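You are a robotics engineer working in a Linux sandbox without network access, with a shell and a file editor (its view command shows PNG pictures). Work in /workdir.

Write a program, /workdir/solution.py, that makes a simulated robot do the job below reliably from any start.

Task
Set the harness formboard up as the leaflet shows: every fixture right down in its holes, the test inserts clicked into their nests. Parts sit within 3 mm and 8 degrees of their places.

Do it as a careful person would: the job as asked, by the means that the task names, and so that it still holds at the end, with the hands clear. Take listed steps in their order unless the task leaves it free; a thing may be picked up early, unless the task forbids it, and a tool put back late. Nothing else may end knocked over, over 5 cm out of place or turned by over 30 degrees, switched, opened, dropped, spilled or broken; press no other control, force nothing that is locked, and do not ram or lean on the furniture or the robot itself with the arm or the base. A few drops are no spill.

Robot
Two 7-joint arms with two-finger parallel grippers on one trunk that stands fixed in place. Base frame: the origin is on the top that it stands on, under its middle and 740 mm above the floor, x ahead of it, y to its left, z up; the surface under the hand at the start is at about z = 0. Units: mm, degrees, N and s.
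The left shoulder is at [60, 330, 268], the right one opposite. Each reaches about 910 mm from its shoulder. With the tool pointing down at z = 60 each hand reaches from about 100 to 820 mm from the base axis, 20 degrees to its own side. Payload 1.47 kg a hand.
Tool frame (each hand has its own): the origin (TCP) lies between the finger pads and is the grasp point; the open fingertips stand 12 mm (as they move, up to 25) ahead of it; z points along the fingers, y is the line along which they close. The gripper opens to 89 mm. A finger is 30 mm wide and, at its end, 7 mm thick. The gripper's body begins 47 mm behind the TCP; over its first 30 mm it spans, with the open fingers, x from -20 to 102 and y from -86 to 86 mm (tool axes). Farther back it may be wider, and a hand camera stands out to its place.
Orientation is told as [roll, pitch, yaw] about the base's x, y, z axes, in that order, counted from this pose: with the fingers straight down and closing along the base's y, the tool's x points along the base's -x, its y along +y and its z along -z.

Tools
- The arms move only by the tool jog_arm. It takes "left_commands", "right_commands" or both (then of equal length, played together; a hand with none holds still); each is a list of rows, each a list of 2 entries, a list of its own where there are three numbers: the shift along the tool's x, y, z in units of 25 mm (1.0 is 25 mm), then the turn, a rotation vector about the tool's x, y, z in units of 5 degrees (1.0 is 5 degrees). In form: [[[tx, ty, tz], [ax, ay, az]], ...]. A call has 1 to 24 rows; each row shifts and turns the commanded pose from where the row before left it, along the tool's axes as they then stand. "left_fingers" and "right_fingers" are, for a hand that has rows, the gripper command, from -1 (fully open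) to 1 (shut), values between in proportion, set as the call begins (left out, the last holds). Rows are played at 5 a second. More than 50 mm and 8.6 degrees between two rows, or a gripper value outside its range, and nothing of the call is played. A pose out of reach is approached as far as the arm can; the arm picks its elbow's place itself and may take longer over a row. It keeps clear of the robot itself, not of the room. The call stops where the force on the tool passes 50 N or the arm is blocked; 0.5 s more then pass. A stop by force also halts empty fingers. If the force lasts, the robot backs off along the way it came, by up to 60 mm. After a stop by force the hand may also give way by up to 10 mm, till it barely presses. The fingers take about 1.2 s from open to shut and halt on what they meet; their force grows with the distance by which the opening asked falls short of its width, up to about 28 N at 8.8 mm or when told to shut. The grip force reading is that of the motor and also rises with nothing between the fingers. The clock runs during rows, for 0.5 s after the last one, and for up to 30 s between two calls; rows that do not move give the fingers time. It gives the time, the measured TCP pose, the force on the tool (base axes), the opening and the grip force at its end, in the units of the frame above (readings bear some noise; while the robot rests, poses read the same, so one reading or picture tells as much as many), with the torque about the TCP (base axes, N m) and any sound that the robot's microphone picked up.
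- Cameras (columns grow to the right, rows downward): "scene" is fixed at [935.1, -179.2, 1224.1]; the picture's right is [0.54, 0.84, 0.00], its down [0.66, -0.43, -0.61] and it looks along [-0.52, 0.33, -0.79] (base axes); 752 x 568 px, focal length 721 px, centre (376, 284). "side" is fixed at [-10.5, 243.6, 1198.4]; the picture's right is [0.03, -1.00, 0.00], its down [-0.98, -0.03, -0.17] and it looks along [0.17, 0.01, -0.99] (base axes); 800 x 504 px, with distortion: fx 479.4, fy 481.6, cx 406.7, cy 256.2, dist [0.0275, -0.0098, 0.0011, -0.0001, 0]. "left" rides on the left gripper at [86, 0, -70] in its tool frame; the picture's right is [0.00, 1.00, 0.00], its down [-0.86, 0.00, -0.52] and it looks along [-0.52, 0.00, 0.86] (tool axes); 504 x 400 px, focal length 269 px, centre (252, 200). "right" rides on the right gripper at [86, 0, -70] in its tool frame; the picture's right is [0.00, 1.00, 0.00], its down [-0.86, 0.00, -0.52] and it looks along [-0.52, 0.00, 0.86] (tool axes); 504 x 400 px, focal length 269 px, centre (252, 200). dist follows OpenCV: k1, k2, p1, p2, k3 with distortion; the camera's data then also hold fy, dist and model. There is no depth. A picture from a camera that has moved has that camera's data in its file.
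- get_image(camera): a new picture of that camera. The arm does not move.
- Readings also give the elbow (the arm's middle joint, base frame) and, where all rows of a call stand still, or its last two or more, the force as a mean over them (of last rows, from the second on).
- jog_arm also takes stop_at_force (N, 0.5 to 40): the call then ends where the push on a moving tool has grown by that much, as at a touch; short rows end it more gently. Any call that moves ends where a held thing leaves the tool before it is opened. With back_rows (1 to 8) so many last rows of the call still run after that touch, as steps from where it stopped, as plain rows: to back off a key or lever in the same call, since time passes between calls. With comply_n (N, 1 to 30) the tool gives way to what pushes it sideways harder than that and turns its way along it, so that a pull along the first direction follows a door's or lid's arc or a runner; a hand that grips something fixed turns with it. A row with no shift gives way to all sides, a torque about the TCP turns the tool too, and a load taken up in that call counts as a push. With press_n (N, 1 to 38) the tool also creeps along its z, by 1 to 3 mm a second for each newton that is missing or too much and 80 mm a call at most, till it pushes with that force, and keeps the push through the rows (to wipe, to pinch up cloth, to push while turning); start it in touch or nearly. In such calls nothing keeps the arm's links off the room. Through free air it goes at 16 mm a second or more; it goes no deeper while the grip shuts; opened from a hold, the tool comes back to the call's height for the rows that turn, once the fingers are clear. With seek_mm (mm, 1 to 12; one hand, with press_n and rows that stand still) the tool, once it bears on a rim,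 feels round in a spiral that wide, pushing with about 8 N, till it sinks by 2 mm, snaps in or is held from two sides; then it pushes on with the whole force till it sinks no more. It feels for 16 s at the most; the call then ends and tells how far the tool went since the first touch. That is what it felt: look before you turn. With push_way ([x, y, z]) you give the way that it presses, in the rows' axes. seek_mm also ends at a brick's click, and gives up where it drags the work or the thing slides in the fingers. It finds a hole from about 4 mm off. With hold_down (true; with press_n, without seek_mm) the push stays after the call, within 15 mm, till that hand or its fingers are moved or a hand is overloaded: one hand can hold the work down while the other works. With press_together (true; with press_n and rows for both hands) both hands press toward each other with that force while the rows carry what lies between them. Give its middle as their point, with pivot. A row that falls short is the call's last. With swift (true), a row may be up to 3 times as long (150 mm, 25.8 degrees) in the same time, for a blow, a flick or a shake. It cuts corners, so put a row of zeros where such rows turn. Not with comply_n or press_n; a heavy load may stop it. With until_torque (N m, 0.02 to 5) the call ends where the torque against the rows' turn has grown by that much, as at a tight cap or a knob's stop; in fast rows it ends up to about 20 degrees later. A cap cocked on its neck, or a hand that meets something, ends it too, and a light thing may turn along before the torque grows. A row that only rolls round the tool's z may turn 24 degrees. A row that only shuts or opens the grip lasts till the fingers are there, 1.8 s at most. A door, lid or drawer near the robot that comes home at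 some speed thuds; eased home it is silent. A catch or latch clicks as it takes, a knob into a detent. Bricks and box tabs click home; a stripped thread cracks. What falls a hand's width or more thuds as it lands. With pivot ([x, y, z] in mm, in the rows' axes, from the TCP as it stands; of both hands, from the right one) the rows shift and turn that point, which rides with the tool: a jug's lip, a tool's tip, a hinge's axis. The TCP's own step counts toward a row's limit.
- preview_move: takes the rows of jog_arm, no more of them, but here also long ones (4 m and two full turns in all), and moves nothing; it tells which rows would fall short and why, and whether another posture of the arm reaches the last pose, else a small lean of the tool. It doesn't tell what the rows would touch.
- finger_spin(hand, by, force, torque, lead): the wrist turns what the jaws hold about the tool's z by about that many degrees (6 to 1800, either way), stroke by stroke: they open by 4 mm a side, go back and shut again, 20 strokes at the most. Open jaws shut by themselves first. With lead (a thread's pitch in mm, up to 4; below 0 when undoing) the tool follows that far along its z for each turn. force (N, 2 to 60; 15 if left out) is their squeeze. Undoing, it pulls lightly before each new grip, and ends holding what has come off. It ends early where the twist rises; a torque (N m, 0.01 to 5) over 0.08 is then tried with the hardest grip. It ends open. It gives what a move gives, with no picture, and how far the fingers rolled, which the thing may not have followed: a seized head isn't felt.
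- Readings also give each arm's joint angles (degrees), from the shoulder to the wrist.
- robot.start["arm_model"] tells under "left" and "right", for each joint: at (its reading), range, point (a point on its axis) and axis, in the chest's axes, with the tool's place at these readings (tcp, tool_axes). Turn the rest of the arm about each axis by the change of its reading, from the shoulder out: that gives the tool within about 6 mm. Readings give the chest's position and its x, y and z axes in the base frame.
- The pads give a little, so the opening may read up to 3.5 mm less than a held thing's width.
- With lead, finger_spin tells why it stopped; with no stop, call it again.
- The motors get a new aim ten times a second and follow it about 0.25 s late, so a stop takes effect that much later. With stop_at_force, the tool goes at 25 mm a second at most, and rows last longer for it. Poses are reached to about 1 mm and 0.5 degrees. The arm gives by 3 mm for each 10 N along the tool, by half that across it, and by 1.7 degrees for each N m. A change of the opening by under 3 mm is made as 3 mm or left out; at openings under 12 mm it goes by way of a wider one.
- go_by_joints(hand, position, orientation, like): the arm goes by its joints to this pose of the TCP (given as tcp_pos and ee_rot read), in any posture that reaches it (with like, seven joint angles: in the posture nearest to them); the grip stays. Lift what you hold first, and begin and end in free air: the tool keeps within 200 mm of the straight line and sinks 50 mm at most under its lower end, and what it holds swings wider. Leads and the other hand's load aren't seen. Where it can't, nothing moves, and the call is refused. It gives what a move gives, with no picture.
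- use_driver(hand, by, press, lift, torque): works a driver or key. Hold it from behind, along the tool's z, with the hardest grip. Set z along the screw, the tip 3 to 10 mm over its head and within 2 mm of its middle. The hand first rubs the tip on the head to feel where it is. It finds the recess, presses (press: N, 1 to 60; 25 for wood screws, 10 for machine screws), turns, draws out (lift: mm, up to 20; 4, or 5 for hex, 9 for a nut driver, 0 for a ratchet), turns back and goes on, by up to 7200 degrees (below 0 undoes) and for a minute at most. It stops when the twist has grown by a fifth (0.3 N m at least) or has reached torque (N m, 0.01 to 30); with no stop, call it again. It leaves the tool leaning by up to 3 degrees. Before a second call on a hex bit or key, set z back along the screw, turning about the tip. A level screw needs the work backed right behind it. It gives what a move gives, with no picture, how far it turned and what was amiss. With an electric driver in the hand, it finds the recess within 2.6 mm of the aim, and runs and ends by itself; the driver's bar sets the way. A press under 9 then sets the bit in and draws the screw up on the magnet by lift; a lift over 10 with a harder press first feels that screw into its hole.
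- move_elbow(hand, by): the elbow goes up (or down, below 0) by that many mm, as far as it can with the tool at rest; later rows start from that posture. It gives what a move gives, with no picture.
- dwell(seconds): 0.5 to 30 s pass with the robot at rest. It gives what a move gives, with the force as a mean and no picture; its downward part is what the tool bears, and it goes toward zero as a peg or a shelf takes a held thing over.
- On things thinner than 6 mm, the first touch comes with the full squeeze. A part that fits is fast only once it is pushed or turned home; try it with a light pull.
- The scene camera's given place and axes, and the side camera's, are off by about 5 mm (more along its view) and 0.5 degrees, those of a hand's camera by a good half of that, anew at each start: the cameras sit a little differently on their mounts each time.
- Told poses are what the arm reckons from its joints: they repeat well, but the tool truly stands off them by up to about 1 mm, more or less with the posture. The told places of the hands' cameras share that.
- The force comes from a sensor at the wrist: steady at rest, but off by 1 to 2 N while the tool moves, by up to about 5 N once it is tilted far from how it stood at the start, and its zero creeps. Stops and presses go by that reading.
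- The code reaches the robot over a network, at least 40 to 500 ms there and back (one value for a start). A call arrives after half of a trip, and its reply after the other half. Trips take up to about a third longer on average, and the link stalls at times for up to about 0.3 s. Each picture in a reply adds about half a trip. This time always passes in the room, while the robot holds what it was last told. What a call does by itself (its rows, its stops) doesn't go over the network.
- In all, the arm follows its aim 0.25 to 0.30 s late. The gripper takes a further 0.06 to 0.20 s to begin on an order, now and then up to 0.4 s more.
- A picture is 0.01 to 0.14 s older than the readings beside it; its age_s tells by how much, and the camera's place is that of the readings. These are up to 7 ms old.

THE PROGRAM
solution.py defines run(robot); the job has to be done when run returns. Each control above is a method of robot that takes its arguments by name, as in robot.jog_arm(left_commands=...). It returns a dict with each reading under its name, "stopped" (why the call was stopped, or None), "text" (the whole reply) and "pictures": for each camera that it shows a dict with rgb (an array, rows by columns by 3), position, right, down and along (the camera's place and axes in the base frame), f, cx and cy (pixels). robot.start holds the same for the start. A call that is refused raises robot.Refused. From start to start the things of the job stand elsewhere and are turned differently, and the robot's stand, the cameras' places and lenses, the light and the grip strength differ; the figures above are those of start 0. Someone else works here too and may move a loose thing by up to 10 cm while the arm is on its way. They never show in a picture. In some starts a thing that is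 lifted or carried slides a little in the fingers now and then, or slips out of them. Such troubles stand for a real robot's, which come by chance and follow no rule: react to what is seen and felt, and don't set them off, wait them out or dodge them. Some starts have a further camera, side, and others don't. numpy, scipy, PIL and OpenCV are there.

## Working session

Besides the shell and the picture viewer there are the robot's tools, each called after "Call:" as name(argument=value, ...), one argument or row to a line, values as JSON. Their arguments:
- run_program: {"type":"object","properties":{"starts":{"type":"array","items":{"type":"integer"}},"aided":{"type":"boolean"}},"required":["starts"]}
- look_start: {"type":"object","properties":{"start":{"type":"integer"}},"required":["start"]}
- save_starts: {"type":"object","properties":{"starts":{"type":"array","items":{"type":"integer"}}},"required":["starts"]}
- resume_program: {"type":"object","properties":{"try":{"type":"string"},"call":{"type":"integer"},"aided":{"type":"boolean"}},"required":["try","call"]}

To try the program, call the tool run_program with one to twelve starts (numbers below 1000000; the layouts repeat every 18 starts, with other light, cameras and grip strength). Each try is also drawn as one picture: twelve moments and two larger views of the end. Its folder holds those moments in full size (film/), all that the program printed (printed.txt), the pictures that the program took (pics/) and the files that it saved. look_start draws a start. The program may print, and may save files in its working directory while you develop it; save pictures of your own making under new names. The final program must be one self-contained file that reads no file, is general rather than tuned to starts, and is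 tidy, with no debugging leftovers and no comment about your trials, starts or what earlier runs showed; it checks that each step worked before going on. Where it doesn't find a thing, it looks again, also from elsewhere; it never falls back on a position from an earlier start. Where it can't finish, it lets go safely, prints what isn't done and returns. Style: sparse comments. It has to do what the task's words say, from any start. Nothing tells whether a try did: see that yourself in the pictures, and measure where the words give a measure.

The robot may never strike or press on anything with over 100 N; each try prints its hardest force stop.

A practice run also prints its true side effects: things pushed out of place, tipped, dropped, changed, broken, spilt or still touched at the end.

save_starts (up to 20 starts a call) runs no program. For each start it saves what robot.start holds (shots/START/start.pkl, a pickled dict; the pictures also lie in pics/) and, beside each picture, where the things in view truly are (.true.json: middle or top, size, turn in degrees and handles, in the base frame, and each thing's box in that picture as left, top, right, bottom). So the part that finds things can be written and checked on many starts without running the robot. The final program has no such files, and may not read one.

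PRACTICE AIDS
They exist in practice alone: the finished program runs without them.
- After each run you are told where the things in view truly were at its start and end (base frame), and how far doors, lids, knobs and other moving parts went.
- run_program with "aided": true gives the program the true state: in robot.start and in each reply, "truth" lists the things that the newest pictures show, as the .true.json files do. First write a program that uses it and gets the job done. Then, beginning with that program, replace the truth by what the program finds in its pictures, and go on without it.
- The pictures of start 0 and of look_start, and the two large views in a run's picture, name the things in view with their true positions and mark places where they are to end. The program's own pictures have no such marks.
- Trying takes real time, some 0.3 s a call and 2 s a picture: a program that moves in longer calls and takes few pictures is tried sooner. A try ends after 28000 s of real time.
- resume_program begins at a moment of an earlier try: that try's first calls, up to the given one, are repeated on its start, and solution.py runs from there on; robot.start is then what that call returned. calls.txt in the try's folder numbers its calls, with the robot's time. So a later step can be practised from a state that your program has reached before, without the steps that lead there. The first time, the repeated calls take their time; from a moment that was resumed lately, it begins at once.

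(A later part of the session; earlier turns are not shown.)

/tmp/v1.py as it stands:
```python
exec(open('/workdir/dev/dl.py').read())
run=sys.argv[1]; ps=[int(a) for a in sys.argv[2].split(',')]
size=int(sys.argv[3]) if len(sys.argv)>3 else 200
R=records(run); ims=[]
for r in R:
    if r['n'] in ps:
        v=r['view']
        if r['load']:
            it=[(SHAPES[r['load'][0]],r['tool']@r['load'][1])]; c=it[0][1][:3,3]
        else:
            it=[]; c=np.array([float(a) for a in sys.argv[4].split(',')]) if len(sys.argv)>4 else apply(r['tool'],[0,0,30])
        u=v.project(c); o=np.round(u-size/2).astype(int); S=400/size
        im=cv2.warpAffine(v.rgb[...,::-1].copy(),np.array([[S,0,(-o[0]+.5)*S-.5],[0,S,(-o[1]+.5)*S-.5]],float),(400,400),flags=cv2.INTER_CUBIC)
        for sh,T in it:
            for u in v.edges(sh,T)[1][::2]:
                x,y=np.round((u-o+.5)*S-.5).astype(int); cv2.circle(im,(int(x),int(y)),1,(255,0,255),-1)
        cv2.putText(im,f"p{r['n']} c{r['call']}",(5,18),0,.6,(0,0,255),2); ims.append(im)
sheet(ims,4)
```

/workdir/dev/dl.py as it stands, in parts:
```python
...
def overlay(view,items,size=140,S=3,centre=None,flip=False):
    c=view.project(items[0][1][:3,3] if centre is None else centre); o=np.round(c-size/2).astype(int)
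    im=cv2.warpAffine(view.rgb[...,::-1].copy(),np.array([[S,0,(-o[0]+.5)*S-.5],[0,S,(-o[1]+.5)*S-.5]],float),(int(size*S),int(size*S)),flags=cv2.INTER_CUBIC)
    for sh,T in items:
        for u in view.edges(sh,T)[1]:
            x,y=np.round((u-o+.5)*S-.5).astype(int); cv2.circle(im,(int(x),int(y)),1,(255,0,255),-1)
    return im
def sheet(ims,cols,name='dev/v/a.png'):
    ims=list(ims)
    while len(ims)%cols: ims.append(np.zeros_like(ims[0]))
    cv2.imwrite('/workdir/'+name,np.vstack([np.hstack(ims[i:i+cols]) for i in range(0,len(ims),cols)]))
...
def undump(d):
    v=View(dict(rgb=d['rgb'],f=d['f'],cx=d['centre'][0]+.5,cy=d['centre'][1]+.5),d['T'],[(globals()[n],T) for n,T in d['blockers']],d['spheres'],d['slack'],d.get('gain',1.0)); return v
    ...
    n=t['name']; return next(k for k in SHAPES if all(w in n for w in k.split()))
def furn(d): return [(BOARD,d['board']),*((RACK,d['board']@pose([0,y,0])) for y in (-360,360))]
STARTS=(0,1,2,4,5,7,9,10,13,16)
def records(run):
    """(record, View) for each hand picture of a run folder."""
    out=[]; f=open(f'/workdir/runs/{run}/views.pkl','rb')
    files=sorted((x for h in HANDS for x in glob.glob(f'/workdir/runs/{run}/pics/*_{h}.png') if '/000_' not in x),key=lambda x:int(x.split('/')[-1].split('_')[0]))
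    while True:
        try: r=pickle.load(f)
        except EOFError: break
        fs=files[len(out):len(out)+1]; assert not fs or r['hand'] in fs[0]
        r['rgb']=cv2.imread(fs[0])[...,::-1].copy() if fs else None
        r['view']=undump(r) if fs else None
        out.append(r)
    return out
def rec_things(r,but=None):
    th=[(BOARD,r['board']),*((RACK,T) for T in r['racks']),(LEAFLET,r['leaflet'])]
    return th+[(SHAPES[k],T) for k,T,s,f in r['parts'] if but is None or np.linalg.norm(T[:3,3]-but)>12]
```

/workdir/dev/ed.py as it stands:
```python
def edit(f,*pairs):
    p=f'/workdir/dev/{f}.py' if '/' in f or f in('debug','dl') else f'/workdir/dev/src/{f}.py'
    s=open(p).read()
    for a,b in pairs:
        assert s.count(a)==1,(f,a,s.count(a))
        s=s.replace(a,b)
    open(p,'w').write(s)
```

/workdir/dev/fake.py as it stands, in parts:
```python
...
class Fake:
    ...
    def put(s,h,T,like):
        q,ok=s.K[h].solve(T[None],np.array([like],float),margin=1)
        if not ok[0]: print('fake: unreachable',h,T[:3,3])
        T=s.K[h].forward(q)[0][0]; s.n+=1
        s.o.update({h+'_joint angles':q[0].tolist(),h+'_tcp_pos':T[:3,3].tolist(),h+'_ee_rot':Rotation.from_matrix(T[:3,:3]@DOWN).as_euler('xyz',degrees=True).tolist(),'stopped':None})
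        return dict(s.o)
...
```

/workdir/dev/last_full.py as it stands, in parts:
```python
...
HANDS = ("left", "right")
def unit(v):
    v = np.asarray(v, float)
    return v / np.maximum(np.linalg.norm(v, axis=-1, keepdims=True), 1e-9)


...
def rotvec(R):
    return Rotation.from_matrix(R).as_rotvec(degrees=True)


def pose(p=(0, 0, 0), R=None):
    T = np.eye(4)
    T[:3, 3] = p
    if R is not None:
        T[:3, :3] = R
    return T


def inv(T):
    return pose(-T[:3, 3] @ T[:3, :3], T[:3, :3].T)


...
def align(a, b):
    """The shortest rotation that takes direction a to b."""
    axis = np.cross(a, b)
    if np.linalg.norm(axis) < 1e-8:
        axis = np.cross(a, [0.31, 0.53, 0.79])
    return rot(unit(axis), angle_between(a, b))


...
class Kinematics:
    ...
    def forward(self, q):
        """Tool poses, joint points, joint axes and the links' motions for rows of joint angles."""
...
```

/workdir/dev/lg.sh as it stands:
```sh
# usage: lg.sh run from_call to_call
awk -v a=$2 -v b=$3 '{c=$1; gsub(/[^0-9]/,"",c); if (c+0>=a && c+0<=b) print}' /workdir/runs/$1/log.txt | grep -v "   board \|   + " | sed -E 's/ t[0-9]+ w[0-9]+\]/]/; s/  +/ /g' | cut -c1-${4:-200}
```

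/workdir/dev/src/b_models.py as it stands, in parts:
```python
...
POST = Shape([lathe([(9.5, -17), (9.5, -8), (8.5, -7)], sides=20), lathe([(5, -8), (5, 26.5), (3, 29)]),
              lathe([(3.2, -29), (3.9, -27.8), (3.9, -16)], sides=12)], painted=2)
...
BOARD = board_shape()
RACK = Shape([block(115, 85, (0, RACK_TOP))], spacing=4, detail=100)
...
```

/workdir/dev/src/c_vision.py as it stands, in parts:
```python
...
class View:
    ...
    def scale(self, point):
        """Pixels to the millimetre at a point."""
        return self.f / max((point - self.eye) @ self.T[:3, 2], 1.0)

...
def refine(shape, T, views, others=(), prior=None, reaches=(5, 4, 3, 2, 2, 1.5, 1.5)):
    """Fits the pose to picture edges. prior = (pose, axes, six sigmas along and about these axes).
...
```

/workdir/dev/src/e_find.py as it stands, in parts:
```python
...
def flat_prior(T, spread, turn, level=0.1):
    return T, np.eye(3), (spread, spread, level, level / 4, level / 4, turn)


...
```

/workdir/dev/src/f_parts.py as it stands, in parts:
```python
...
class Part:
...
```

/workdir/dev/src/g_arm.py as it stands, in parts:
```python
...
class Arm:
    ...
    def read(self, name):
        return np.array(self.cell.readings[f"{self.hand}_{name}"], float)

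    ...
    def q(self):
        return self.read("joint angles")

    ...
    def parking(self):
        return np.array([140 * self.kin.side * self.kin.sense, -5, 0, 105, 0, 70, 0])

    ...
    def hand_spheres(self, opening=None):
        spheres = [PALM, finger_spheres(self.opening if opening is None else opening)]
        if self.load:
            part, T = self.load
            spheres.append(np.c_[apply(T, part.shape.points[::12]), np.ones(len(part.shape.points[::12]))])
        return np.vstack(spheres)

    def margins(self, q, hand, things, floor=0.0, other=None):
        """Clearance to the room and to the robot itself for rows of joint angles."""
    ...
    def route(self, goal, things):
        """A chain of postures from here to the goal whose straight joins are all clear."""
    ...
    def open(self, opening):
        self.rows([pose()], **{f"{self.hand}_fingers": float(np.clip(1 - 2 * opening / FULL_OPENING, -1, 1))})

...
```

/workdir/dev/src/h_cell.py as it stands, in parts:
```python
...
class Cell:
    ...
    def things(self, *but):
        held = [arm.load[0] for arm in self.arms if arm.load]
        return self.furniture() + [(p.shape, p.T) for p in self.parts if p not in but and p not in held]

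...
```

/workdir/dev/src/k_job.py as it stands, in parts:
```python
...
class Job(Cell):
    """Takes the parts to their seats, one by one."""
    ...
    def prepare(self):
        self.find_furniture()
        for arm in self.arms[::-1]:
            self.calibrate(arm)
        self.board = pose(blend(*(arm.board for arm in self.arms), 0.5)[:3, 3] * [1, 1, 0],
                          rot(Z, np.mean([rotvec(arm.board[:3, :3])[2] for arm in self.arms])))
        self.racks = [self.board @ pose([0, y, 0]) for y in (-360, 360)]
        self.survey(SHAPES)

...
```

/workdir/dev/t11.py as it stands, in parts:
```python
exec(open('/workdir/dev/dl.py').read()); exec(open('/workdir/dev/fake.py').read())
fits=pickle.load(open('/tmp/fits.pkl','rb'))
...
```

View /workdir/dev/v/a.png

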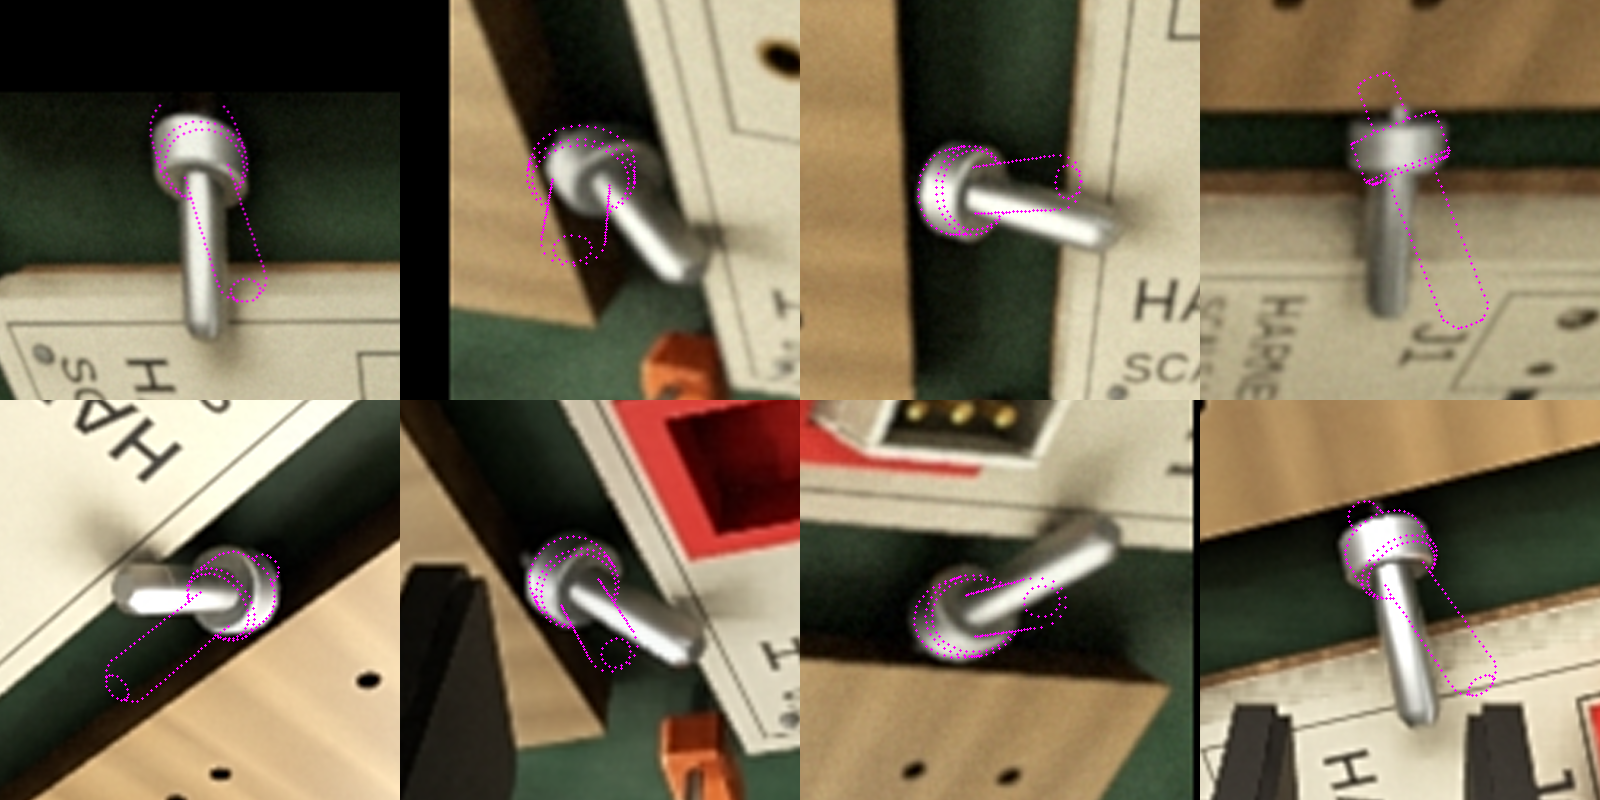

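```bash
cd /workdir; python - <<'E'
import json,glob
for n in range(18):
    seen={}
    for f in sorted(glob.glob(f'/workdir/shots/{n}/pics/*.true.json')):
        d=json.load(open(f)); d=d if isinstance(d,list) else d.get('things',d)
        for t in d:
            if not any(w in t['name'] for w in ('post','nest','fork','insert','sleeve')): seen[(t['name'],str(t.get('centre',t.get('top'))))]=t
    print(n,[(k[0][:12],k[1],t['size'],t['yaw']) for k,t in seen.items() if 'leaf' not in k[0] and 'table' not in k[0]] if n<4 else [(k[1],t['yaw']) for k,t in seen.items() if 'rack' in k[0] or 'board' in k[0]])
E
cat > /tmp/v4.py <<'E'
exec(open('/workdir/dev/dl.py').read())
R={r['n']:r for r in records('017_start2')}; c=np.array([269.63,356.98,23.41])
r=R[40]; th=rec_things(r,c); print(r['board'],r['racks'])
T,s=refine(POST,pose([268.5,356.3,21.2],align(Z,unit(np.array([.04,-.78,.63])))),[R[n]['view'] for n in (25,26,40,68,111,115)],th); print(T,s)
ims=[]
for n in (11,13,25,26,40,68,111,115):
    v=R[n]['view']; s=v.scale(c)
    ims.append(cv2.resize(overlay(v,[(POST,T),(RACK,r['racks'][1]),(BOARD,r['board'])],size=int(110*s),S=400/int(110*s),centre=c),(400,400)))
sheet(ims,4)
E
python /tmp/v4.py
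```

```text
0 []
1 []
2 []
3 []
4 []
5 []
6 []
7 []
8 []
9 []
10 []
11 []
12 []
13 []
14 []
15 []
16 []
17 []
[[  1.    -0.     0.   324.69]
 [  0.     1.     0.   100.3 ]
 [  0.     0.     1.     0.  ]
 [  0.     0.     0.     1.  ]] [array([[   1.  ,   -0.  ,    0.  ,  325.32],
       [   0.  ,    1.  ,    0.  , -259.7 ],
       [   0.  ,    0.  ,    1.  ,    0.  ],
       [   0.  ,    0.  ,    0.  ,    1.  ]]), array([[  1.  ,  -0.  ,   0.  , 324.06],
       [  0.  ,   1.  ,   0.  , 460.3 ],
       [  0.  ,   0.  ,   1.  ,   0.  ],
       [  0.  ,   0.  ,   0.  ,   1.  ]])]
[[  0.98  -0.19   0.02 268.59]
 [  0.14   0.62  -0.77 356.47]
 [  0.13   0.76   0.64  21.52]
 [  0.     0.     0.     1.  ]] 0.5998657449033956
```

View /workdir/dev/v/a.png

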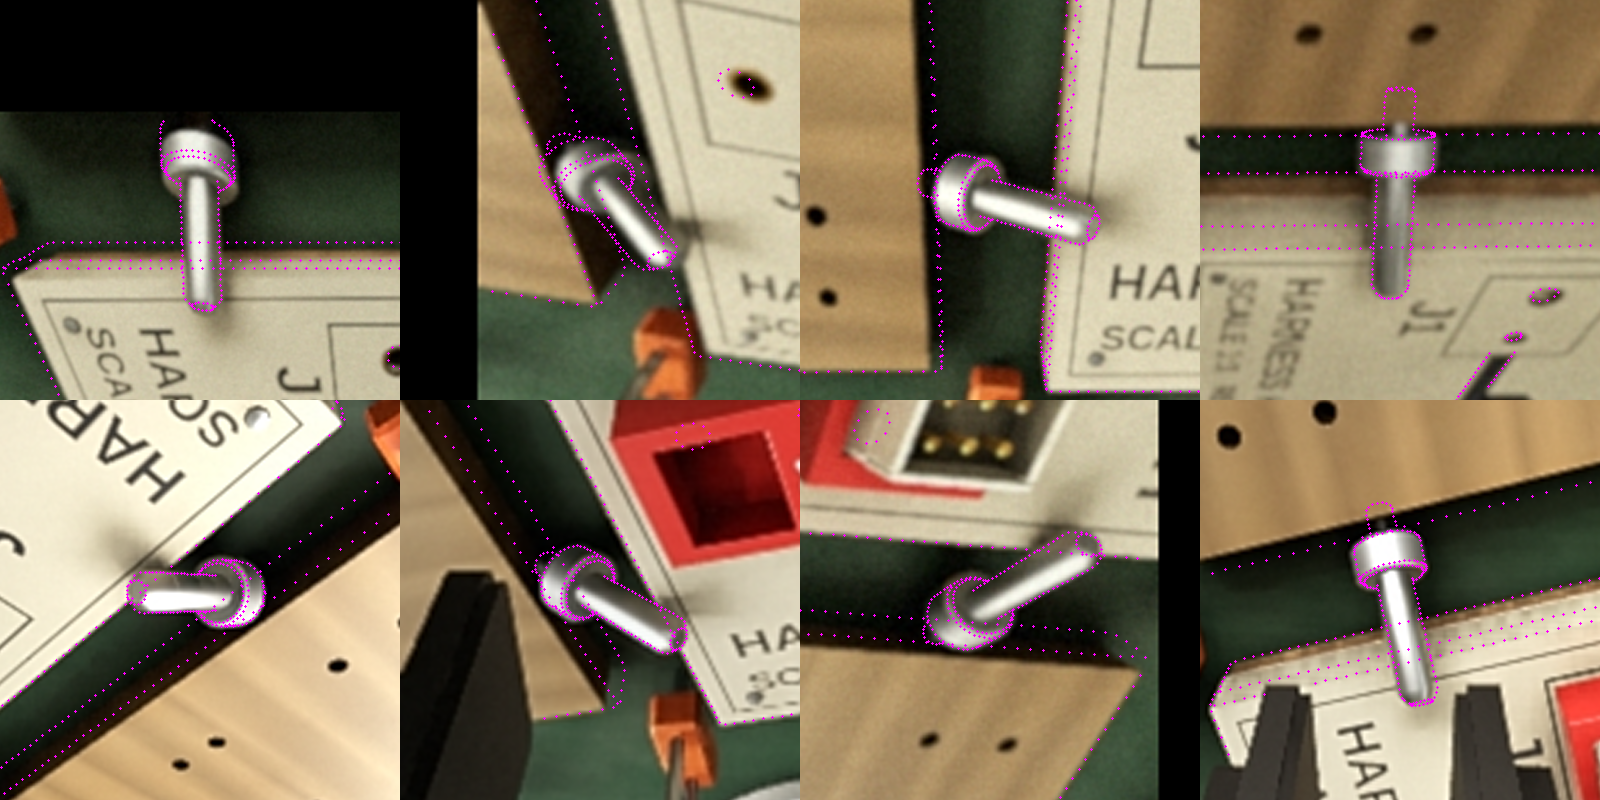

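```bash
cd /workdir; cat > /tmp/v5.py <<'E'
exec(open('/workdir/dev/dl.py').read())
for run in ['017_start%d'%n for n in (1,2,4,5,6,7,10,12)]+['015_start0']:
    try: R=records(run)
    except Exception as e: print(run,e); continue
    R=[r for r in R if r['view'] and r['board'] is not None][:60]
    r=R[-1]; vs=[x['view'] for x in R[12:40]]
    out=[]
    for k,T in enumerate(r['racks']):
        th=[t for t in rec_things(r) if t[1] is not T]
        best=max((refine(RACK,T@pose([dx,dy,0]),vs,th,flat_prior(T,15,3),(8,6,4,3,2,1.5,1.5)) for dx in (0,) for dy in (-6,0,6)),key=lambda x:x[1])
        L=inv(r['board'])@best[0]; out.append((L[:3,3].round(1).tolist(),round(rotvec(L[:3,:3])[2],1),round(best[1],2)))
    print(run,r['board'][:2,3].round(0),out)
E
python /tmp/v5.py; sed -n 1,79p dev/src/e_find.py
```

```text
# ---------------------------------------------------------------- finding the furniture

def flat_prior(T, spread, turn, level=0.1):
    return T, np.eye(3), (spread, spread, level, level / 4, level / 4, turn)


def find_flat(shape, views, centre, span, yaws, others=()):
    """The best fit of an upright thing within the span (x, y) of the centre."""
    places = centre + grid(*[np.arange(-s, s + 1, 20) for s in span], [0])
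    poses = all_poses(places, [rot(Z, yaw) for yaw in yaws])
    offsets = grid((-7, 0, 7), (-7, 0, 7), [0])
    scores = search(shape, views, poses, offsets, 8, others)
    fits = []
    for k in np.argsort(-scores.max(1))[:3]:
        T = shifted(poses[k], offsets[scores[k].argmax()])
        fits.append(refine(shape, T, views, others, flat_prior(T, 20, 4), (8, 6, 5, 4, 3, 2, 2, 1.5)))
    return max(fits, key=lambda fit: fit[1])


def spot_board(view, guess, span):
    """The board's pose in one picture, searched within the span of a guess."""
    steps = np.arange(-span, span + 1, 3.0)
    poses = all_poses(guess[:3, 3] + grid(steps, steps, steps[np.abs(steps) < 7]), [guess[:3, :3]])
    order = np.argsort(-search(BOARD, [view], poses, np.zeros((1, 3)), 2)[:, 0])
    fits = [refine(BOARD, T, [view], prior=(T, np.eye(3), (5, 5, 5, 1, 1, 1))) for T in poses[order[:4]]]
    return max(fits, key=lambda fit: fit[1])


def fit_mount(tools, views, boards, mount, board):
    """The camera's true place on the hand and the board's pose, from where each view saw the board.

    Also returns each view's misfit in pixels."""
    spots = grid(np.linspace(-100, 100, 5), np.linspace(-230, 230, 11), [BOARD_TOP])
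    seen = [spots[view.shows(apply(B, spots))] for view, B in zip(views, boards)]

    def poses(p):
        return mount @ pose(p[:3], rot(p[3:6])), board @ pose(p[6:9], rot(p[9:]))

    def errors(p):
        M, B = poses(p)
        for T, view, found, points in zip(tools, views, boards, seen):
            local = apply(inv(T @ M) @ B, points)
            uv = local[:, :2] * view.f / local[:, 2:] + view.centre
            yield (uv - view.project(apply(found, points))).ravel() / len(points) ** 0.5

    def misfit(p):
        B = poses(p)[1]
        robust = [e / (1 + e @ e) ** 0.25 for e in errors(p)]
        return np.concatenate([p[:3] * 0.05, p[3:6] * 0.4, [B[2, 3] * 0.4], B[2, :2] * 200, *robust])

    best = least_squares(misfit, np.zeros(12)).x
    return *poses(best), np.array([np.linalg.norm(e) for e in errors(best)])


def white_balance(views, board):
    """The gains that give the board's paper its usual colour."""
    spots = apply(board, grid(np.arange(-105, 106, 7), np.arange(-230, 231, 7), [BOARD_TOP]))
    colours = [sample(view.rgb, view.project(spots[view.shows(spots)])[None])[0] for view in views]
    return PAPER / np.median(np.vstack(colours), 0)


def calibrate_camera(tools, views, mount, board):
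    """Fits the mount and the board; the views take the new mount. Returns them and which views agree."""
    told, fits = mount, [(None, 0)] * len(views)
    for span in (12, 0, 0):
        for k, view in enumerate(views):
            carried = None if fits[k][0] is None else (tools[k] @ mount @ inv(view.T) @ fits[k][0], fits[k][1])
            view.T, view.slack = tools[k] @ mount, 0.01
            fits[k] = max(filter(None, [spot_board(view, board, span), carried]), key=lambda fit: fit[1])
        good = np.flatnonzero([fit > 0.6 for _, fit in fits])
        if len(good) < 4:
            return told, board, []
        chosen = [[items[k] for k in good] for items in (tools, views, [T for T, _ in fits])]
        mount, board, errors = fit_mount(*chosen, told, board)
    for view, T in zip(views, tools):
        view.T, view.slack = T @ mount, 0.5
    return mount, board, [views[k] for k in good[errors < 1.2]]bash:  4646 Killed                     python /tmp/v5.py
```

```bash
cd /workdir; python - <<'E'
exec(open('dev/ed.py').read())
edit('dl',("def records(run):","def records(run,first=0,last=260):"),
("""        r['rgb']=cv2.imread(fs[0])[...,::-1].copy() if fs else None
        r['view']=undump(r) if fs else None
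""","""        if r['n']>last: break
        fs=fs if r['n']>=first else []
        r['rgb']=cv2.imread(fs[0])[...,::-1].copy() if fs else None
        r['view']=undump(r) if fs else None
"""))
E
sed -i 's/R=records(run)/R=records(run,0,60)/' /tmp/v5.py; python -u /tmp/v5.py; sed -i 's/R=records(run)/R=records(run,min(ps),max(ps))/' /tmp/v1.py; cp /tmp/v1.py dev/v1.py
```

```text
017_start1 [325. 100.] [([-0.2, -364.8, 0.1], np.float64(-0.0), np.float64(0.68)), ([0.3, 365.1, 0.1], np.float64(0.0), np.float64(0.87))]
017_start2 [325. 100.] [([-0.4, -365.2, 0.3], np.float64(-0.0), np.float64(0.83)), ([0.9, 364.3, 0.2], np.float64(-0.1), np.float64(0.67))]
017_start4 [ 275. -249.] [([-0.3, -365.5, 0.1], np.float64(-0.0), np.float64(0.79)), ([0.1, 364.5, 0.2], np.float64(-0.0), np.float64(0.86))]
017_start5 [ 275. -250.] [([0.4, -365.0, -0.0], np.float64(-0.1), np.float64(0.82)), ([-0.2, 364.6, 0.0], np.float64(-0.1), np.float64(0.89))]
017_start6 [325. -99.] [([0.0, -365.0, 0.2], np.float64(-0.0), np.float64(0.67)), ([0.1, 364.8, 0.2], np.float64(-0.0), np.float64(0.75))]
017_start7 [275. -50.] [([-0.5, -364.6, -0.0], np.float64(-0.0), np.float64(0.8)), ([-0.1, 364.8, 0.1], np.float64(0.0), np.float64(0.79))]
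017_start10 [ 275. -250.] [([0.1, -365.3, 0.2], np.float64(-0.1), np.float64(0.77)), ([0.3, 364.7, 0.2], np.float64(-0.1), np.float64(0.77))]
017_start12 [325. 150.] [([-0.1, -364.3, 0.1], np.float64(0.1), np.float64(0.86)), ([-0.7, 364.3, 0.1], np.float64(0.1), np.float64(0.81))]
015_start0 [275. 250.] [([0.0, -365.7, 0.0], np.float64(-0.0), np.float64(0.89)), ([0.6, 365.2, 0.1], np.float64(-0.0), np.float64(0.89))]
```

```bash
cd /workdir; sed -i 's/(-360, 360)/(-365, 365)/' dev/src/h_cell.py dev/src/k_job.py; sed -i 's/(-360,360)/(-365,365)/' dev/dl.py; sh dev/lg.sh 017_start5 300 440 170 | head -60; for n in 1 4 7 12; do tail -1 runs/017_start$n/log.txt | cut -c1-40; done
```

```text
[c304 p59] grasp True [ 0.34 -0.18 -0.2 ] 27.9
[c311 p60] load [0.12 0.21 0.12] [-0.25 -0.72 -0.34] 0.81
[c316 p60] lower [-0.21 -0.47 13.45] False height 10.05 rise 2.0 [-3.6 -3.1 1.6]
[c317 p60] seek [-1.01 0.33 0.95]
[c319 p61] load [-0.15 -0.09 0.47] [-0.09 0.55 -0.5 ] 0.69
[c319 p61] in [-0.73 -0.49 1.11] 1.88
[c324 p62] sits insert 1 [-0.46 -0.41 1.34] 0.63 0.84
[c328 p63] sits insert 2 [-0.45 -1.17 0.31] 1.41 0.79
[c337 p64] * jog_arm stopped: None heard: snap
[c337 p64] press 20 1.45 [ 1.6 -0.08 -0.05] [-6. 4.5 18.8]
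[c340 p64] plan insert [ 267.35 -727.06 11.28] [-1. 0. 0.] slot 3 cost 4.7
[c346 p65] pick insert right 28 3.0 tilt 45 seen [-1.24 0.02 0.28] 0.2 0.85 0.96 
[c349 p65] grasp False [-0.12 0.31 5.49] 34.1
[c350 p65] TROUBLE the insert was not gripped
[c359 p67] inspect insert [ 267.35 -727.06 11.28] -> [ 266.76 -727.37 11.37] 0.86 2
[c362 p68] mouth [0.38, None, 0.04, 0.15]
[c362 p68] plan insert [ 267.01 -727.06 11.17] [ 1. -0. -0.] slot 3 cost 4.7
[c367 p69] pick insert right 28 6.0 tilt 60 seen [-0.51 0.04 0.33] 0.1 0.85 0.94 
[c372 p69] grasp True [-0.27 -0.06 2.48] 27.9
[c379 p70] load [-0.53 0.29 1.36] [ 0.62 2.59 -0.11] 0.68
[c381 p70] lower [-0.02 0.4 13.93] False height 9.53 rise 5 [-0.8 -1.8 0.2]
[c382 p70] seek [-2.62 4.3 -0.97]
[c384 p71] load [0.34 0.12 0.39] [-1.18 4.47 1.13] 0.75
[c384 p71] in [-0.8 4.03 -0.56] 4.32
[c388 p72] load [-0.07 0.34 -0.54] [-0.35 2.65 0.29] 0.75
[c392 p72] lower [ 0.18 0.1 13.34] True height 5.34 rise 5 [-1.7 -2.6 2.6]
[c394 p73] load [ 0.38 -0.11 0.23] [-0. -2.46 0.26] 0.84
[c394 p73] in [0. 0.23 5.13] 2.82
[c400 p74] sits insert 1 [0.3 0.06 2.51] 0.72 0.35
[c403 p75] sits insert 2 [ 0.23 -0.17 2.55] 0.38 0.29
[c407 p76] sits insert 3 [0.35 0.06 1.2 ] 0.86 0.23
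[c407 p76] sits insert 3 [0.35 0.06 1.2 ] 0.86 0.23
[c407 p76] TROUBLE the insert is not right down in its seat
[c410 p77] inspect insert [275.2 -46.08 57.15] -> [263.99 -34.53 39.66] 0.44 3
[c410 p77] mouth [0.66, None, None, None]
[c426 p82] inspect insert [ 173.09 -103.73 21.22] -> [ 174.75 -118.08 30.11] 0.46 3
[c438 p86] mouth [None, None, None, None]
[c1109 p178 t2024 w2031]   sits blue for
[c807 p133 t1364 w1471]   sits insert 2 
[c893 p140 t1514 w1607]   sits orange fo
[c881 p149 t1851 w2066]   sits orange fo
```

```bash
cd /workdir; sh dev/lg.sh 017_start10 150 300 200 | grep -v "inspect\|mouth" | head -30; cat dev/src/d_kin.py
```

```text
[c166 p39] another viewpoint: no clear way for the arm
[c166 p39] another viewpoint: no clear way for the arm
[c171 p40] another viewpoint: no clear way for the arm
[c176 p41] another viewpoint: no clear way for the arm
[c176 p41] another viewpoint: no clear way for the arm
[c176 p41] another viewpoint: no clear way for the arm
[c176 p41] another viewpoint: no clear way for the arm
[c176 p41] another viewpoint: no clear way for the arm
[c176 p41] another viewpoint: no clear way for the arm
[c176 p41] another viewpoint: no clear way for the arm
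[c176 p41] another viewpoint: no clear way for the arm
[c176 p41] another viewpoint: no clear way for the arm
[c176 p41] another viewpoint: no clear way for the arm
[c176 p41] another viewpoint: no clear way for the arm
[c176 p41] another viewpoint: no clear way for the arm
[c176 p41] another viewpoint: no clear way for the arm
[c176 p41] another viewpoint: no clear way for the arm
[c176 p41] another viewpoint: no clear way for the arm
[c176 p41] another viewpoint: no clear way for the arm
[c176 p41] another viewpoint: no clear way for the arm
[c176 p41] another viewpoint: no clear way for the arm
[c176 p41] another viewpoint: no clear way for the arm
[c176 p41] another viewpoint: no clear way for the arm
[c176 p41] another viewpoint: no clear way for the arm
[c176 p41] another viewpoint: no clear way for the arm
[c176 p41] another viewpoint: no clear way for the arm
[c176 p41] another viewpoint: no clear way for the arm
[c176 p41] another viewpoint: no clear way for the arm
[c176 p41] another viewpoint: no clear way for the arm
[c176 p41] another viewpoint: no clear way for the arm


# ---------------------------------------------------------------- the arms' build

# Spheres (link, x, y, z, radius) round the right arm as it points straight up, from its shoulder.
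LINKS = np.array([
    (0, 0, 0, -50, 52), (0, 0, 0, 0, 55), (0, 0, 70, 0, 58), (1, 0, 75, 55, 52), (1, 0, 65, 105, 52),
    (1, 0, 0, 110, 52), (1, 0, 0, 165, 50), (1, 0, 0, 220, 50), (2, 25, 0, 270, 52), (2, 53, 15, 293, 52),
    (3, 53, -60, 293, 52), (3, 20, -65, 350, 50), (3, -15, -50, 400, 52), (3, -25, 0, 410, 48), (3, -25, 0, 465, 48),
    (4, -25, -35, 515, 42), (4, -25, -68, 570, 36), (4, -25, -62, 636, 40),
    (5, -25, 10, 636, 52), (5, -95, 0, 640, 48), (5, -101, 0, 700, 48), (5, -101, 0, 750, 44)], float)
UPPER_ARM, WRIST = slice(0, 7), slice(15, None)
PALM = np.array([(0, -28, -72, 25), (0, 0, -72, 25), (0, 28, -72, 25), (0, -22, -102, 34), (0, 22, -102, 34),
                 (0, -14, -135, 40), (0, 14, -135, 40), (-42, 0, -104, 25),
                 (92, 0, -87, 22), (68, 0, -103, 18), (50, 0, -115, 18)], float)
PAD = np.vstack([grid((-15, -7.5, 0, 7.5, 15), (0, 7), [0], [0]),
                 grid((-11.5, -4, 4, 11.5), [3.5], (-5, -12, -20, -29, -38), [3.5]),
                 grid((-4, 4), [8.5], (-15, -24, -33), [5]), [(0, 11, -46, 12)]])
FULL_OPENING = 88.8


def tip_reach(opening):
    """How far the fingertips stand ahead of the TCP."""
    return np.sqrt(55 ** 2 - (opening / 2 - 8.93) ** 2) - 30


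def finger_spheres(opening):
    one = PAD + [0, opening / 2, tip_reach(opening), 0]
    elbow = np.array([0, 43 + 0.39 * opening, -47 - 0.27 * opening, 11])
    one = np.vstack([one, (one[-1] + elbow) / 2, elbow])
    return np.vstack([one, one * [1, -1, 1, 1]])


def finger_shapes(T, opening):
    return [(FINGER, T @ pose(R=rot(Z, turn)) @ pose([0, opening / 2, tip_reach(opening)])) for turn in (0, 180)]


def carry(T, spheres):
    """Spheres (x, y, z, radius) taken along by each of the poses."""
    centres = spheres[:, :3] @ T[:, :3, :3].transpose(0, 2, 1) + T[:, None, :3, 3]
    return np.concatenate([centres, np.broadcast_to(spheres[:, 3:], (*centres.shape[:2], 1))], 2)


def sphere_gap(a, b):
    d = np.linalg.norm(a[..., :, None, :3] - b[..., None, :, :3], axis=-1)
    return (d - a[..., :, None, 3] - b[..., None, :, 3]).min((-1, -2))


class Kinematics:
    """Batched forward and inverse kinematics from the robot's own arm model."""

    def __init__(self, model, chest):
        self.low, self.high = np.array(model["range"], float).T
        tool = Rotation.from_matrix(np.array(model["tool_axes"]).T).as_matrix()
        self.tool = chest @ pose(model["tcp"], tool)
        self.points, self.axes = apply(chest, model["point"]), unit(np.array(model["axis"]) @ chest[:3, :3].T)
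        self.tool, self.points, self.axes = (a[0] for a in self.forward(-np.array(model["at"], float))[:3])
        self.shoulder = self.points[0]
        self.sense, self.side = np.sign(self.axes[0, 2]), np.sign(self.shoulder[1])

    def forward(self, q):
        """Tool poses, joint points, joint axes and the links' motions for rows of joint angles."""
        a = np.radians(np.atleast_2d(q))
        links = np.tile(np.eye(4), (len(a), 7, 1, 1))
        R, p, points, axes = links[:, 0, :3, :3].copy(), np.zeros((len(a), 3)), [], []
        for j, (point, axis) in enumerate(zip(self.points, self.axes)):
            points.append(R @ point + p)
            axes.append(R @ axis)
            K = np.array([[0, -axis[2], axis[1]], [axis[2], 0, -axis[0]], [-axis[1], axis[0], 0]])
            R = R @ (np.eye(3) + np.sin(a[:, j, None, None]) * K + (1 - np.cos(a[:, j, None, None])) * (K @ K))
            p = points[-1] - R @ point
            links[:, j, :3, :3], links[:, j, :3, 3] = R, p
        return links[:, 6] @ self.tool, np.stack(points, 1), np.stack(axes, 1), links

    def spheres(self, q):
        """Tool poses and the spheres round the links."""
        T, _, _, links = self.forward(q)
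        links, rest = links[:, LINKS[:, 0].astype(int)], self.shoulder + LINKS[:, 1:4] * [1, -self.side, 1]
        centres = np.einsum("nkij,kj->nki", links[..., :3, :3], rest) + links[..., :3, 3]
        return T, np.concatenate([centres, np.broadcast_to(LINKS[:, 4:], (len(T), len(LINKS), 1))], 2)

    def solve(self, targets, q, rounds=36, margin=7):
        """Joint angles near the seeds q, and whether they reach the targets."""
        q = np.array(q, float)
        rest, low, high = q.copy(), self.low + margin, self.high - margin
        for i in range(rounds + 1):
            T, points, axes, _ = self.forward(q)
            shift = targets[:, :3, 3] - T[:, :3, 3]
            turn = Rotation.from_matrix(targets[:, :3, :3] @ T[:, :3, :3].transpose(0, 2, 1)).as_rotvec()
            if i == rounds:
                return q, (np.linalg.norm(shift, axis=1) < 1.5) & (np.linalg.norm(turn, axis=1) < 0.01)
            J = np.concatenate([np.cross(axes, T[:, None, :3, 3] - points) / 300, axes], 2).transpose(0, 2, 1)
            error = np.c_[shift / 300, turn]
            pull = np.radians(rest - q) * [0, 0, 0.4, 0, 0, 0, 0] * (i < rounds - 8)
            free = np.ones_like(q)
            for _ in range(2):
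                Jf = J * free[:, None]
                want = error - np.einsum("nij,nj->ni", Jf, pull)
                gain = np.linalg.solve(Jf @ Jf.transpose(0, 2, 1) + 2e-3 * np.eye(6), want[..., None])[..., 0]
                step = np.degrees(np.einsum("nij,ni->nj", Jf, gain) + pull * free)
                free = free * ~(((q <= low) & (step < 0)) | ((q >= high) & (step > 0)))
            step *= np.minimum(1, 20 / np.maximum(np.abs(step).max(1, keepdims=True), 1e-9))
            q = np.clip(q + step, low, high)

    def postures(self, targets):
        """An elbow-up posture for each target pose, and whether it reaches."""
        wrist = targets[:, :3, 3] - 250 * targets[:, :3, 2] - self.shoulder
        reach = np.hypot(wrist[:, 0], wrist[:, 1])
        q = np.zeros((len(targets), 7))
        q[:, 0] = self.sense * np.degrees(np.arctan2(wrist[:, 1], wrist[:, 0]))
        for j, values in ((1, (-55, -25, 5, 50)), (3, (165, 145, 115, 45)), (5, (70, 62, 60, 85))):
            q[:, j] = np.interp(reach, (150, 300, 480, 700), values)
        T, _, axes, _ = self.forward(q)
        x, want = T[:, :3, 0], targets[:, :3, 0]
        q[:, 6] = np.degrees(np.arctan2(np.sum(np.cross(x, want) * axes[:, 6], 1), np.sum(x * want, 1)))
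        q, ok = self.solve(targets, np.clip(q, self.low + 8, self.high - 8))
        again = ~ok & (np.abs(q[:, 6]) > 160)
        if again.any():
            q[again], ok[again] = self.solve(targets[again], q[again] * [1, 1, 1, 1, 1, 1, -1])
        return q, ok & (q[:, 1] > -80) & (np.abs(q[:, 2]) < 60) & (np.abs(q[:, 4]) < 130)
```

```bash
cd /workdir; python dev/v1.py 017_start5 70,71,72,73,74,75,76,77 200 275,-45,55; sh dev/lg.sh 017_start10 150 300 200 | grep -v "inspect\|mouth" | cut -d']' -f2 | uniq -c | head -20
```

```text
     94  another viewpoint: no clear way for the arm
      1  plan red nest [ 299.97 -574.98 19.77
      1  TROUBLE no clear way for the arm
      1  plan red nest [ 299.97 -574.98 19.77
      1  TROUBLE no clear way for the arm
      1  plan red nest [ 299.97 -574.98 19.77
      1  TROUBLE no clear way for the arm
      1  plan red nest [ 299.97 -574.98 19.77
      1  TROUBLE no clear way for the arm
      1  plan red nest [ 299.97 -574.98 19.77
      1  TROUBLE no clear way for the arm
      1  plan red nest [ 299.97 -574.98 19.77
      1  TROUBLE no clear way for the arm
      1  plan red nest [ 299.97 -574.98 19.77
      1  TROUBLE no clear way for the arm
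      1  plan red nest [ 299.97 -574.98 19.77
      1  TROUBLE no clear way for the arm
      1  plan red nest [ 299.97 -574.98 19.77
      1  TROUBLE no clear way for the arm
      1  plan red nest [ 299.97 -574.98 19.77
```

View /workdir/dev/v/a.png

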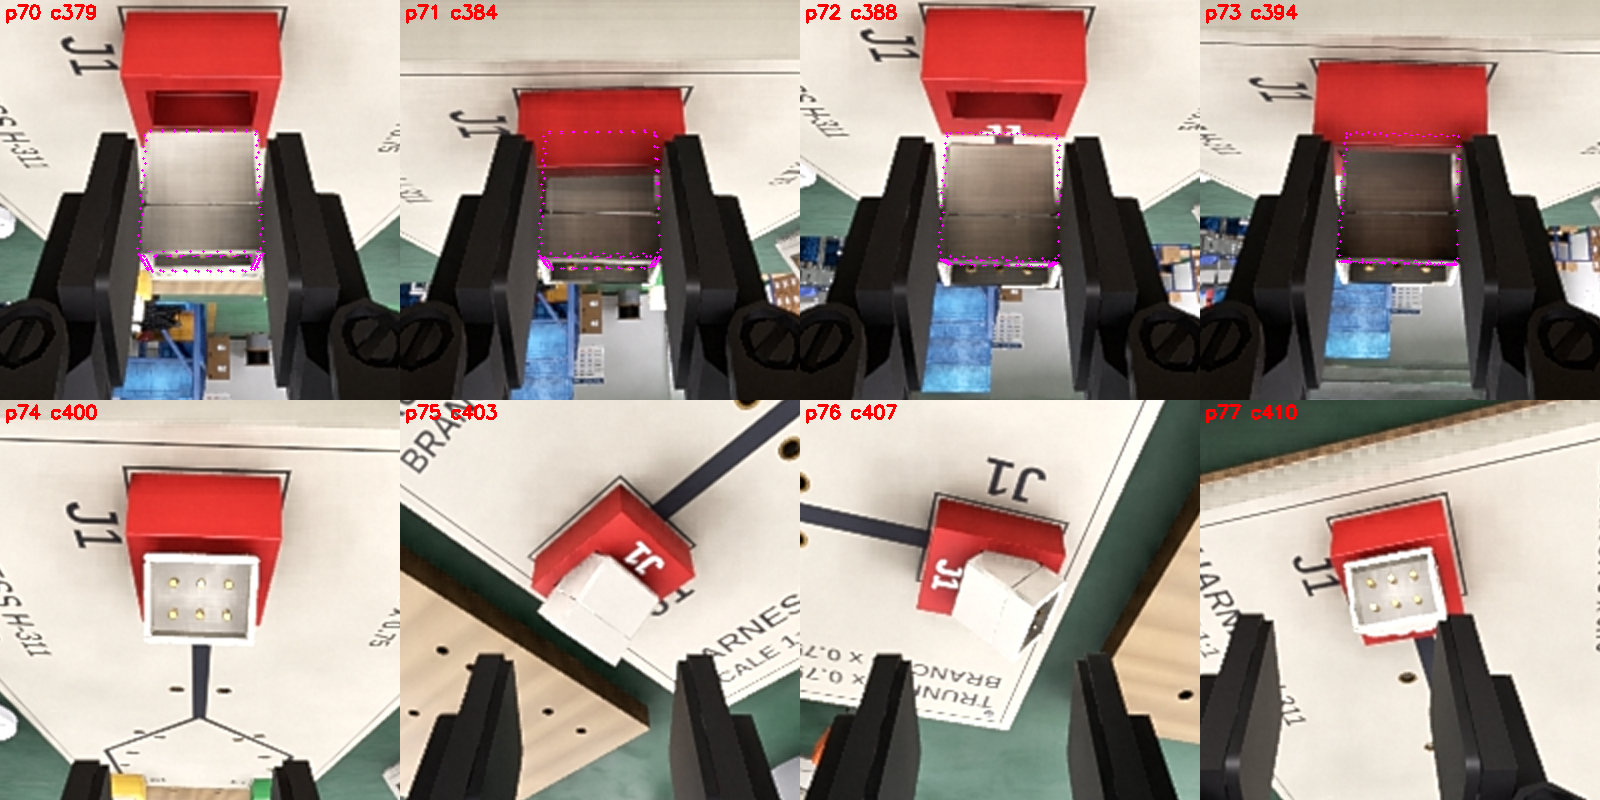

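```bash
cd /workdir; cat > /tmp/v6.py <<'E'
exec(open('/workdir/dev/dl.py').read())
R=records('017_start10',999,60)
for r in R[-6:]: print(r['n'],r['call'],r['hand'],r['q'],r['tool'][:3,3])
r=R[-1]
for k,T,s,f in r['parts']: print(k,T[:3,3],round(f,2))
E
python /tmp/v6.py; sed -n 158,182p runs/017_start10/calls.txt | cut -c1-220; cat dev/fake.py | head -60; cat dev/t16.py | head -40
for n in 1 2 4 5 6 7 12; do sh dev/lg.sh 017_start$n 0 1200 | grep -E " (pick|load|lower|seek|in) " ; done > /tmp/st.txt; grep -c lower /tmp/st.txt; grep -c seek /tmp/st.txt
```

```text
55 237 left [ 47.   43.1  -2.1  57.7  11.4  76.7 103.1] [ 504.2 -182.9  217.8]
56 247 right [-110.6    8.8   -2.3  107.4   11.3   65.4   77.2] [-103.2 -813.1  222.5]
57 252 left [-71.2 -61.9   0.5 161.4   6.2  89.   33.4] [135.7 468.7 218. ]
58 259 right [-23.5  50.1   1.   40.7  -0.1  84.2  -7.8] [ 704.6 -601.2  248.9]
59 262 right [22.5 42.  -4.6 41.  -1.9 96.1 79. ] [ 671.4 -123.6  325. ]
60 266 right [-12.   -3.6  -8.9 132.5  -1.9  60.9  -4.8] [ 415.8 -470.3  152.9]
orange fork [181.02  10.75  31.65] 0.55
orange fork [434.51 159.58   8.12] 0.67
yellow nest [ 245.54 -574.96   20.2 ] 0.74
red nest [ 299.97 -574.98   19.77] 0.74
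green nest [ 190.32 -574.84   19.99] 0.74
blue fork [378.96 266.63  31.64] 0.68
blue fork [  3.51 145.73  31.7 ] 0.63
blue fork [450.66  10.44  31.7 ] 0.62
blue fork [267.2    3.92  21.91] 0.43
insert [ 424.93 -699.61   14.34] 0.75
insert [ 194.17 -729.75   11.36] 0.77
insert [ 277.81 -728.2    11.72] 0.8
post [  5.31 -94.53  29.09] 0.54
post [342.52   8.34  26.34] 0.4
sleeve [ 266.59 -644.94   29.19] 0.73
158 364.2 s go_by_joints
159 365.6 s dwell
160 366.0 s get_image
161 370.4 s go_by_joints
162 371.8 s dwell
163 372.2 s get_image
164 376.4 s go_by_joints
165 377.8 s dwell
166 378.2 s get_image
167 398.7 s go_by_joints
168 400.5 s go_by_joints
169 403.2 s go_by_joints
170 404.6 s dwell
171 405.1 s get_image
172 410.6 s go_by_joints
173 412.5 s go_by_joints
174 416.4 s go_by_joints
175 417.9 s dwell
176 418.2 s get_image
177 450.1 s go_by_joints
178 452.3 s go_by_joints
179 453.7 s dwell
180 454.0 s get_image
181 457.5 s go_by_joints
182 459.7 s go_by_joints
# kinematic stand-in for the robot: no pictures, no contacts
class Fake:
    class Refused(Exception): pass
    def __init__(s,n):
        s.start=pickle.load(open(f'/workdir/shots/{n}/start.pkl','rb')); s.o={k:v for k,v in s.start.items() if k!='pictures'}
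        ch=pose(s.o['chest position'],np.array(s.o['chest axes']).T); s.K={h:Kinematics(s.o['arm_model'][h],ch) for h in HANDS}; s.n=0
    def put(s,h,T,like):
        q,ok=s.K[h].solve(T[None],np.array([like],float),margin=1)
        if not ok[0]: print('fake: unreachable',h,T[:3,3])
        T=s.K[h].forward(q)[0][0]; s.n+=1
        s.o.update({h+'_joint angles':q[0].tolist(),h+'_tcp_pos':T[:3,3].tolist(),h+'_ee_rot':Rotation.from_matrix(T[:3,:3]@DOWN).as_euler('xyz',degrees=True).tolist(),'stopped':None})
        return dict(s.o)
    def go_by_joints(s,hand,position,orientation,like): return s.put(hand,pose(position,Rotation.from_euler('xyz',orientation,degrees=True).as_matrix()@DOWN),like)
    def jog_arm(s,**k):
        h='left' if 'left_commands' in k else 'right'; T=tool(s.o,h)
        if h+'_fingers' in k: s.o[h+'_width']=(1-k[h+'_fingers'])*44.4
        for t,a in k[h+'_commands']: T=T@pose(np.array(t)*25,rot(np.array(a)*5))
        return s.put(h,T,s.o[h+'_joint angles'])
    def dwell(s,seconds): return dict(s.o)
    def get_image(s,camera): return {'pictures':s.start['pictures']}
import sys; argv=sys.argv[1:]; sys.argv=sys.argv[:1]
exec(open('/tmp/t11.py').read().replace('Cell(Fake','Job(Fake'))
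def dry(c):
    """plan all moves without moving"""
    def pick(part,st):
        print('     pick',st.arm.hand,st.width,st.play,'tilt',round(angle_between(st.tool[:3,2],-Z)),'own',st.arm.margins(st.arm.kin.postures(st.tool[None])[0],np.vstack([PALM,finger_spheres(st.width+2*st.play)]),[])[1].round()) if c.verbose else None
        st.arm.load=(part,inv(st.tool)@st.part); st.arm.width=st.width
    def put_in(arm,slot):
        part=arm.load[0]; arm.load=None; part.T,part.slot=c.seat(slot),slot
    def put_down(arm,poses):
        part=arm.load[0]; cost,st=choose(Site(c,part.shape,poses,c.things(part),c.held_grip(arm),entry=ON_TOP).only(arm)); part.T=st[0].part; arm.load=None
    c.pick,c.put_in,c.put_down=pick,put_in,put_down
    def nt(*t):
        c.verbose=t[0]!='plan' or t[-1]>3.9
        if c.verbose: print('  ',*(np.round(x,1) if isinstance(x,(np.ndarray,float)) else x for x in t))
    globals()['note']=nt
    for kind in SHAPES:
        for _ in range(8):
            if not c.open_slots(kind) or not c.loose(kind): break
            try: c.advance(kind)
            except Trouble as t: print('   TROUBLE',t)
if __name__=='__main__':
  for n in map(int,argv):
    c=setup(n); t0=time.time(); print('start',n); dry(c); print('  time',round(time.time()-t0))
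97
24
```

```bash
cd /workdir; cat > dev/t20.py <<'E'
exec(open('/workdir/dev/dl.py').read()); exec(open('/workdir/dev/fake.py').read())
def cell_at(n,r):
    c=Job(Fake(n)); c.board,c.leaflet,c.headroom=r['board'],r['leaflet'],105.
    c.racks=[c.board@pose([0,y,0]) for y in (-365,365)]
    c.parts=[Part(k,T,f) for k,T,s,f in r['parts']]
    for p,(k,T,s,f) in zip(c.parts,r['parts']): p.slot=s
    for a in c.arms: setq(c,a,a.parking); a.board=c.board
    return c
def setq(c,a,q):
    c.readings.update(c.robot.put(a.hand,a.kin.forward(np.array(q,float))[0][0],q)); a.aim=a.T
E
cat > /tmp/v7.py <<'E'
exec(open('/workdir/dev/t20.py').read())
R=records('017_start10',999,75)
for r in R[37:42]+R[-3:]: print(r['n'],r['call'],r['hand'],r['q'],r['tool'][:3,3],r['opening'])
for r in R[36:]:
    c=cell_at(10,r); a=c.arms[HANDS.index(r['hand'])]; setq(c,a,r['q'])
    t=time.time()
    try: ch=a.route(np.r_[a.parking[:6],a.q[6]],c.things())
    except Trouble: print('fail',r['n'],r['hand'],r['q'],a.margins(np.array([a.q,a.parking]),a.hand_spheres(),c.things()),round(time.time()-t,1))
print(r['leaflet'][:3,3])
E
python /tmp/v7.py
```

```text
39 166 right [-81.1 -12.5  -2.6 157.   45.4  27.5  87. ] [ 135.7 -694.   105.8] 89.0
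40 171 right [ 83.  -51.2   0.8 171.6  12.3  58.6  92. ] [  50.5 -105.7  143.8] 89.0
41 176 right [122.4 -51.7   0.8 171.8 -10.9  58.3 -96.4] [ -32.4 -125.3  144.1] 89.0
42 180 right [ 84.7 -65.8   0.  160.8  16.7  77.7 -67.9] [  15.1 -115.6  257.5] 89.0
43 184 right [-16.1  -1.2  -3.6 116.3   0.5  59.9  -4.9] [ 518.9 -492.5  248.1] 89.0
73 395 left [  62.9   63.1    3.9   50.9   29.5   74.5 -110.2] [ 242.6 -335.6   63.4] 9.6
74 401 left [  62.2   58.4    4.7   48.1   28.1   81.  -106.3] [ 242.4 -334.6  134.4] 15.7
75 405 left [70.8 53.2 -0.1 51.9 10.4 76.  83. ] [ 250.  -333.7  142.4] 15.7
fail 41 right [122.4 -51.7   0.8 171.8 -10.9  58.3 -96.4] (array([60., 60.]), array([50.94, 60.  ])) 2.8
fail 65 left [133.5 -41.8   2.5 152.3  -0.7  79.3 -14.5] (array([60., 60.]), array([60., 60.])) 3.3
[ 599.68 -271.79    0.  ]
```

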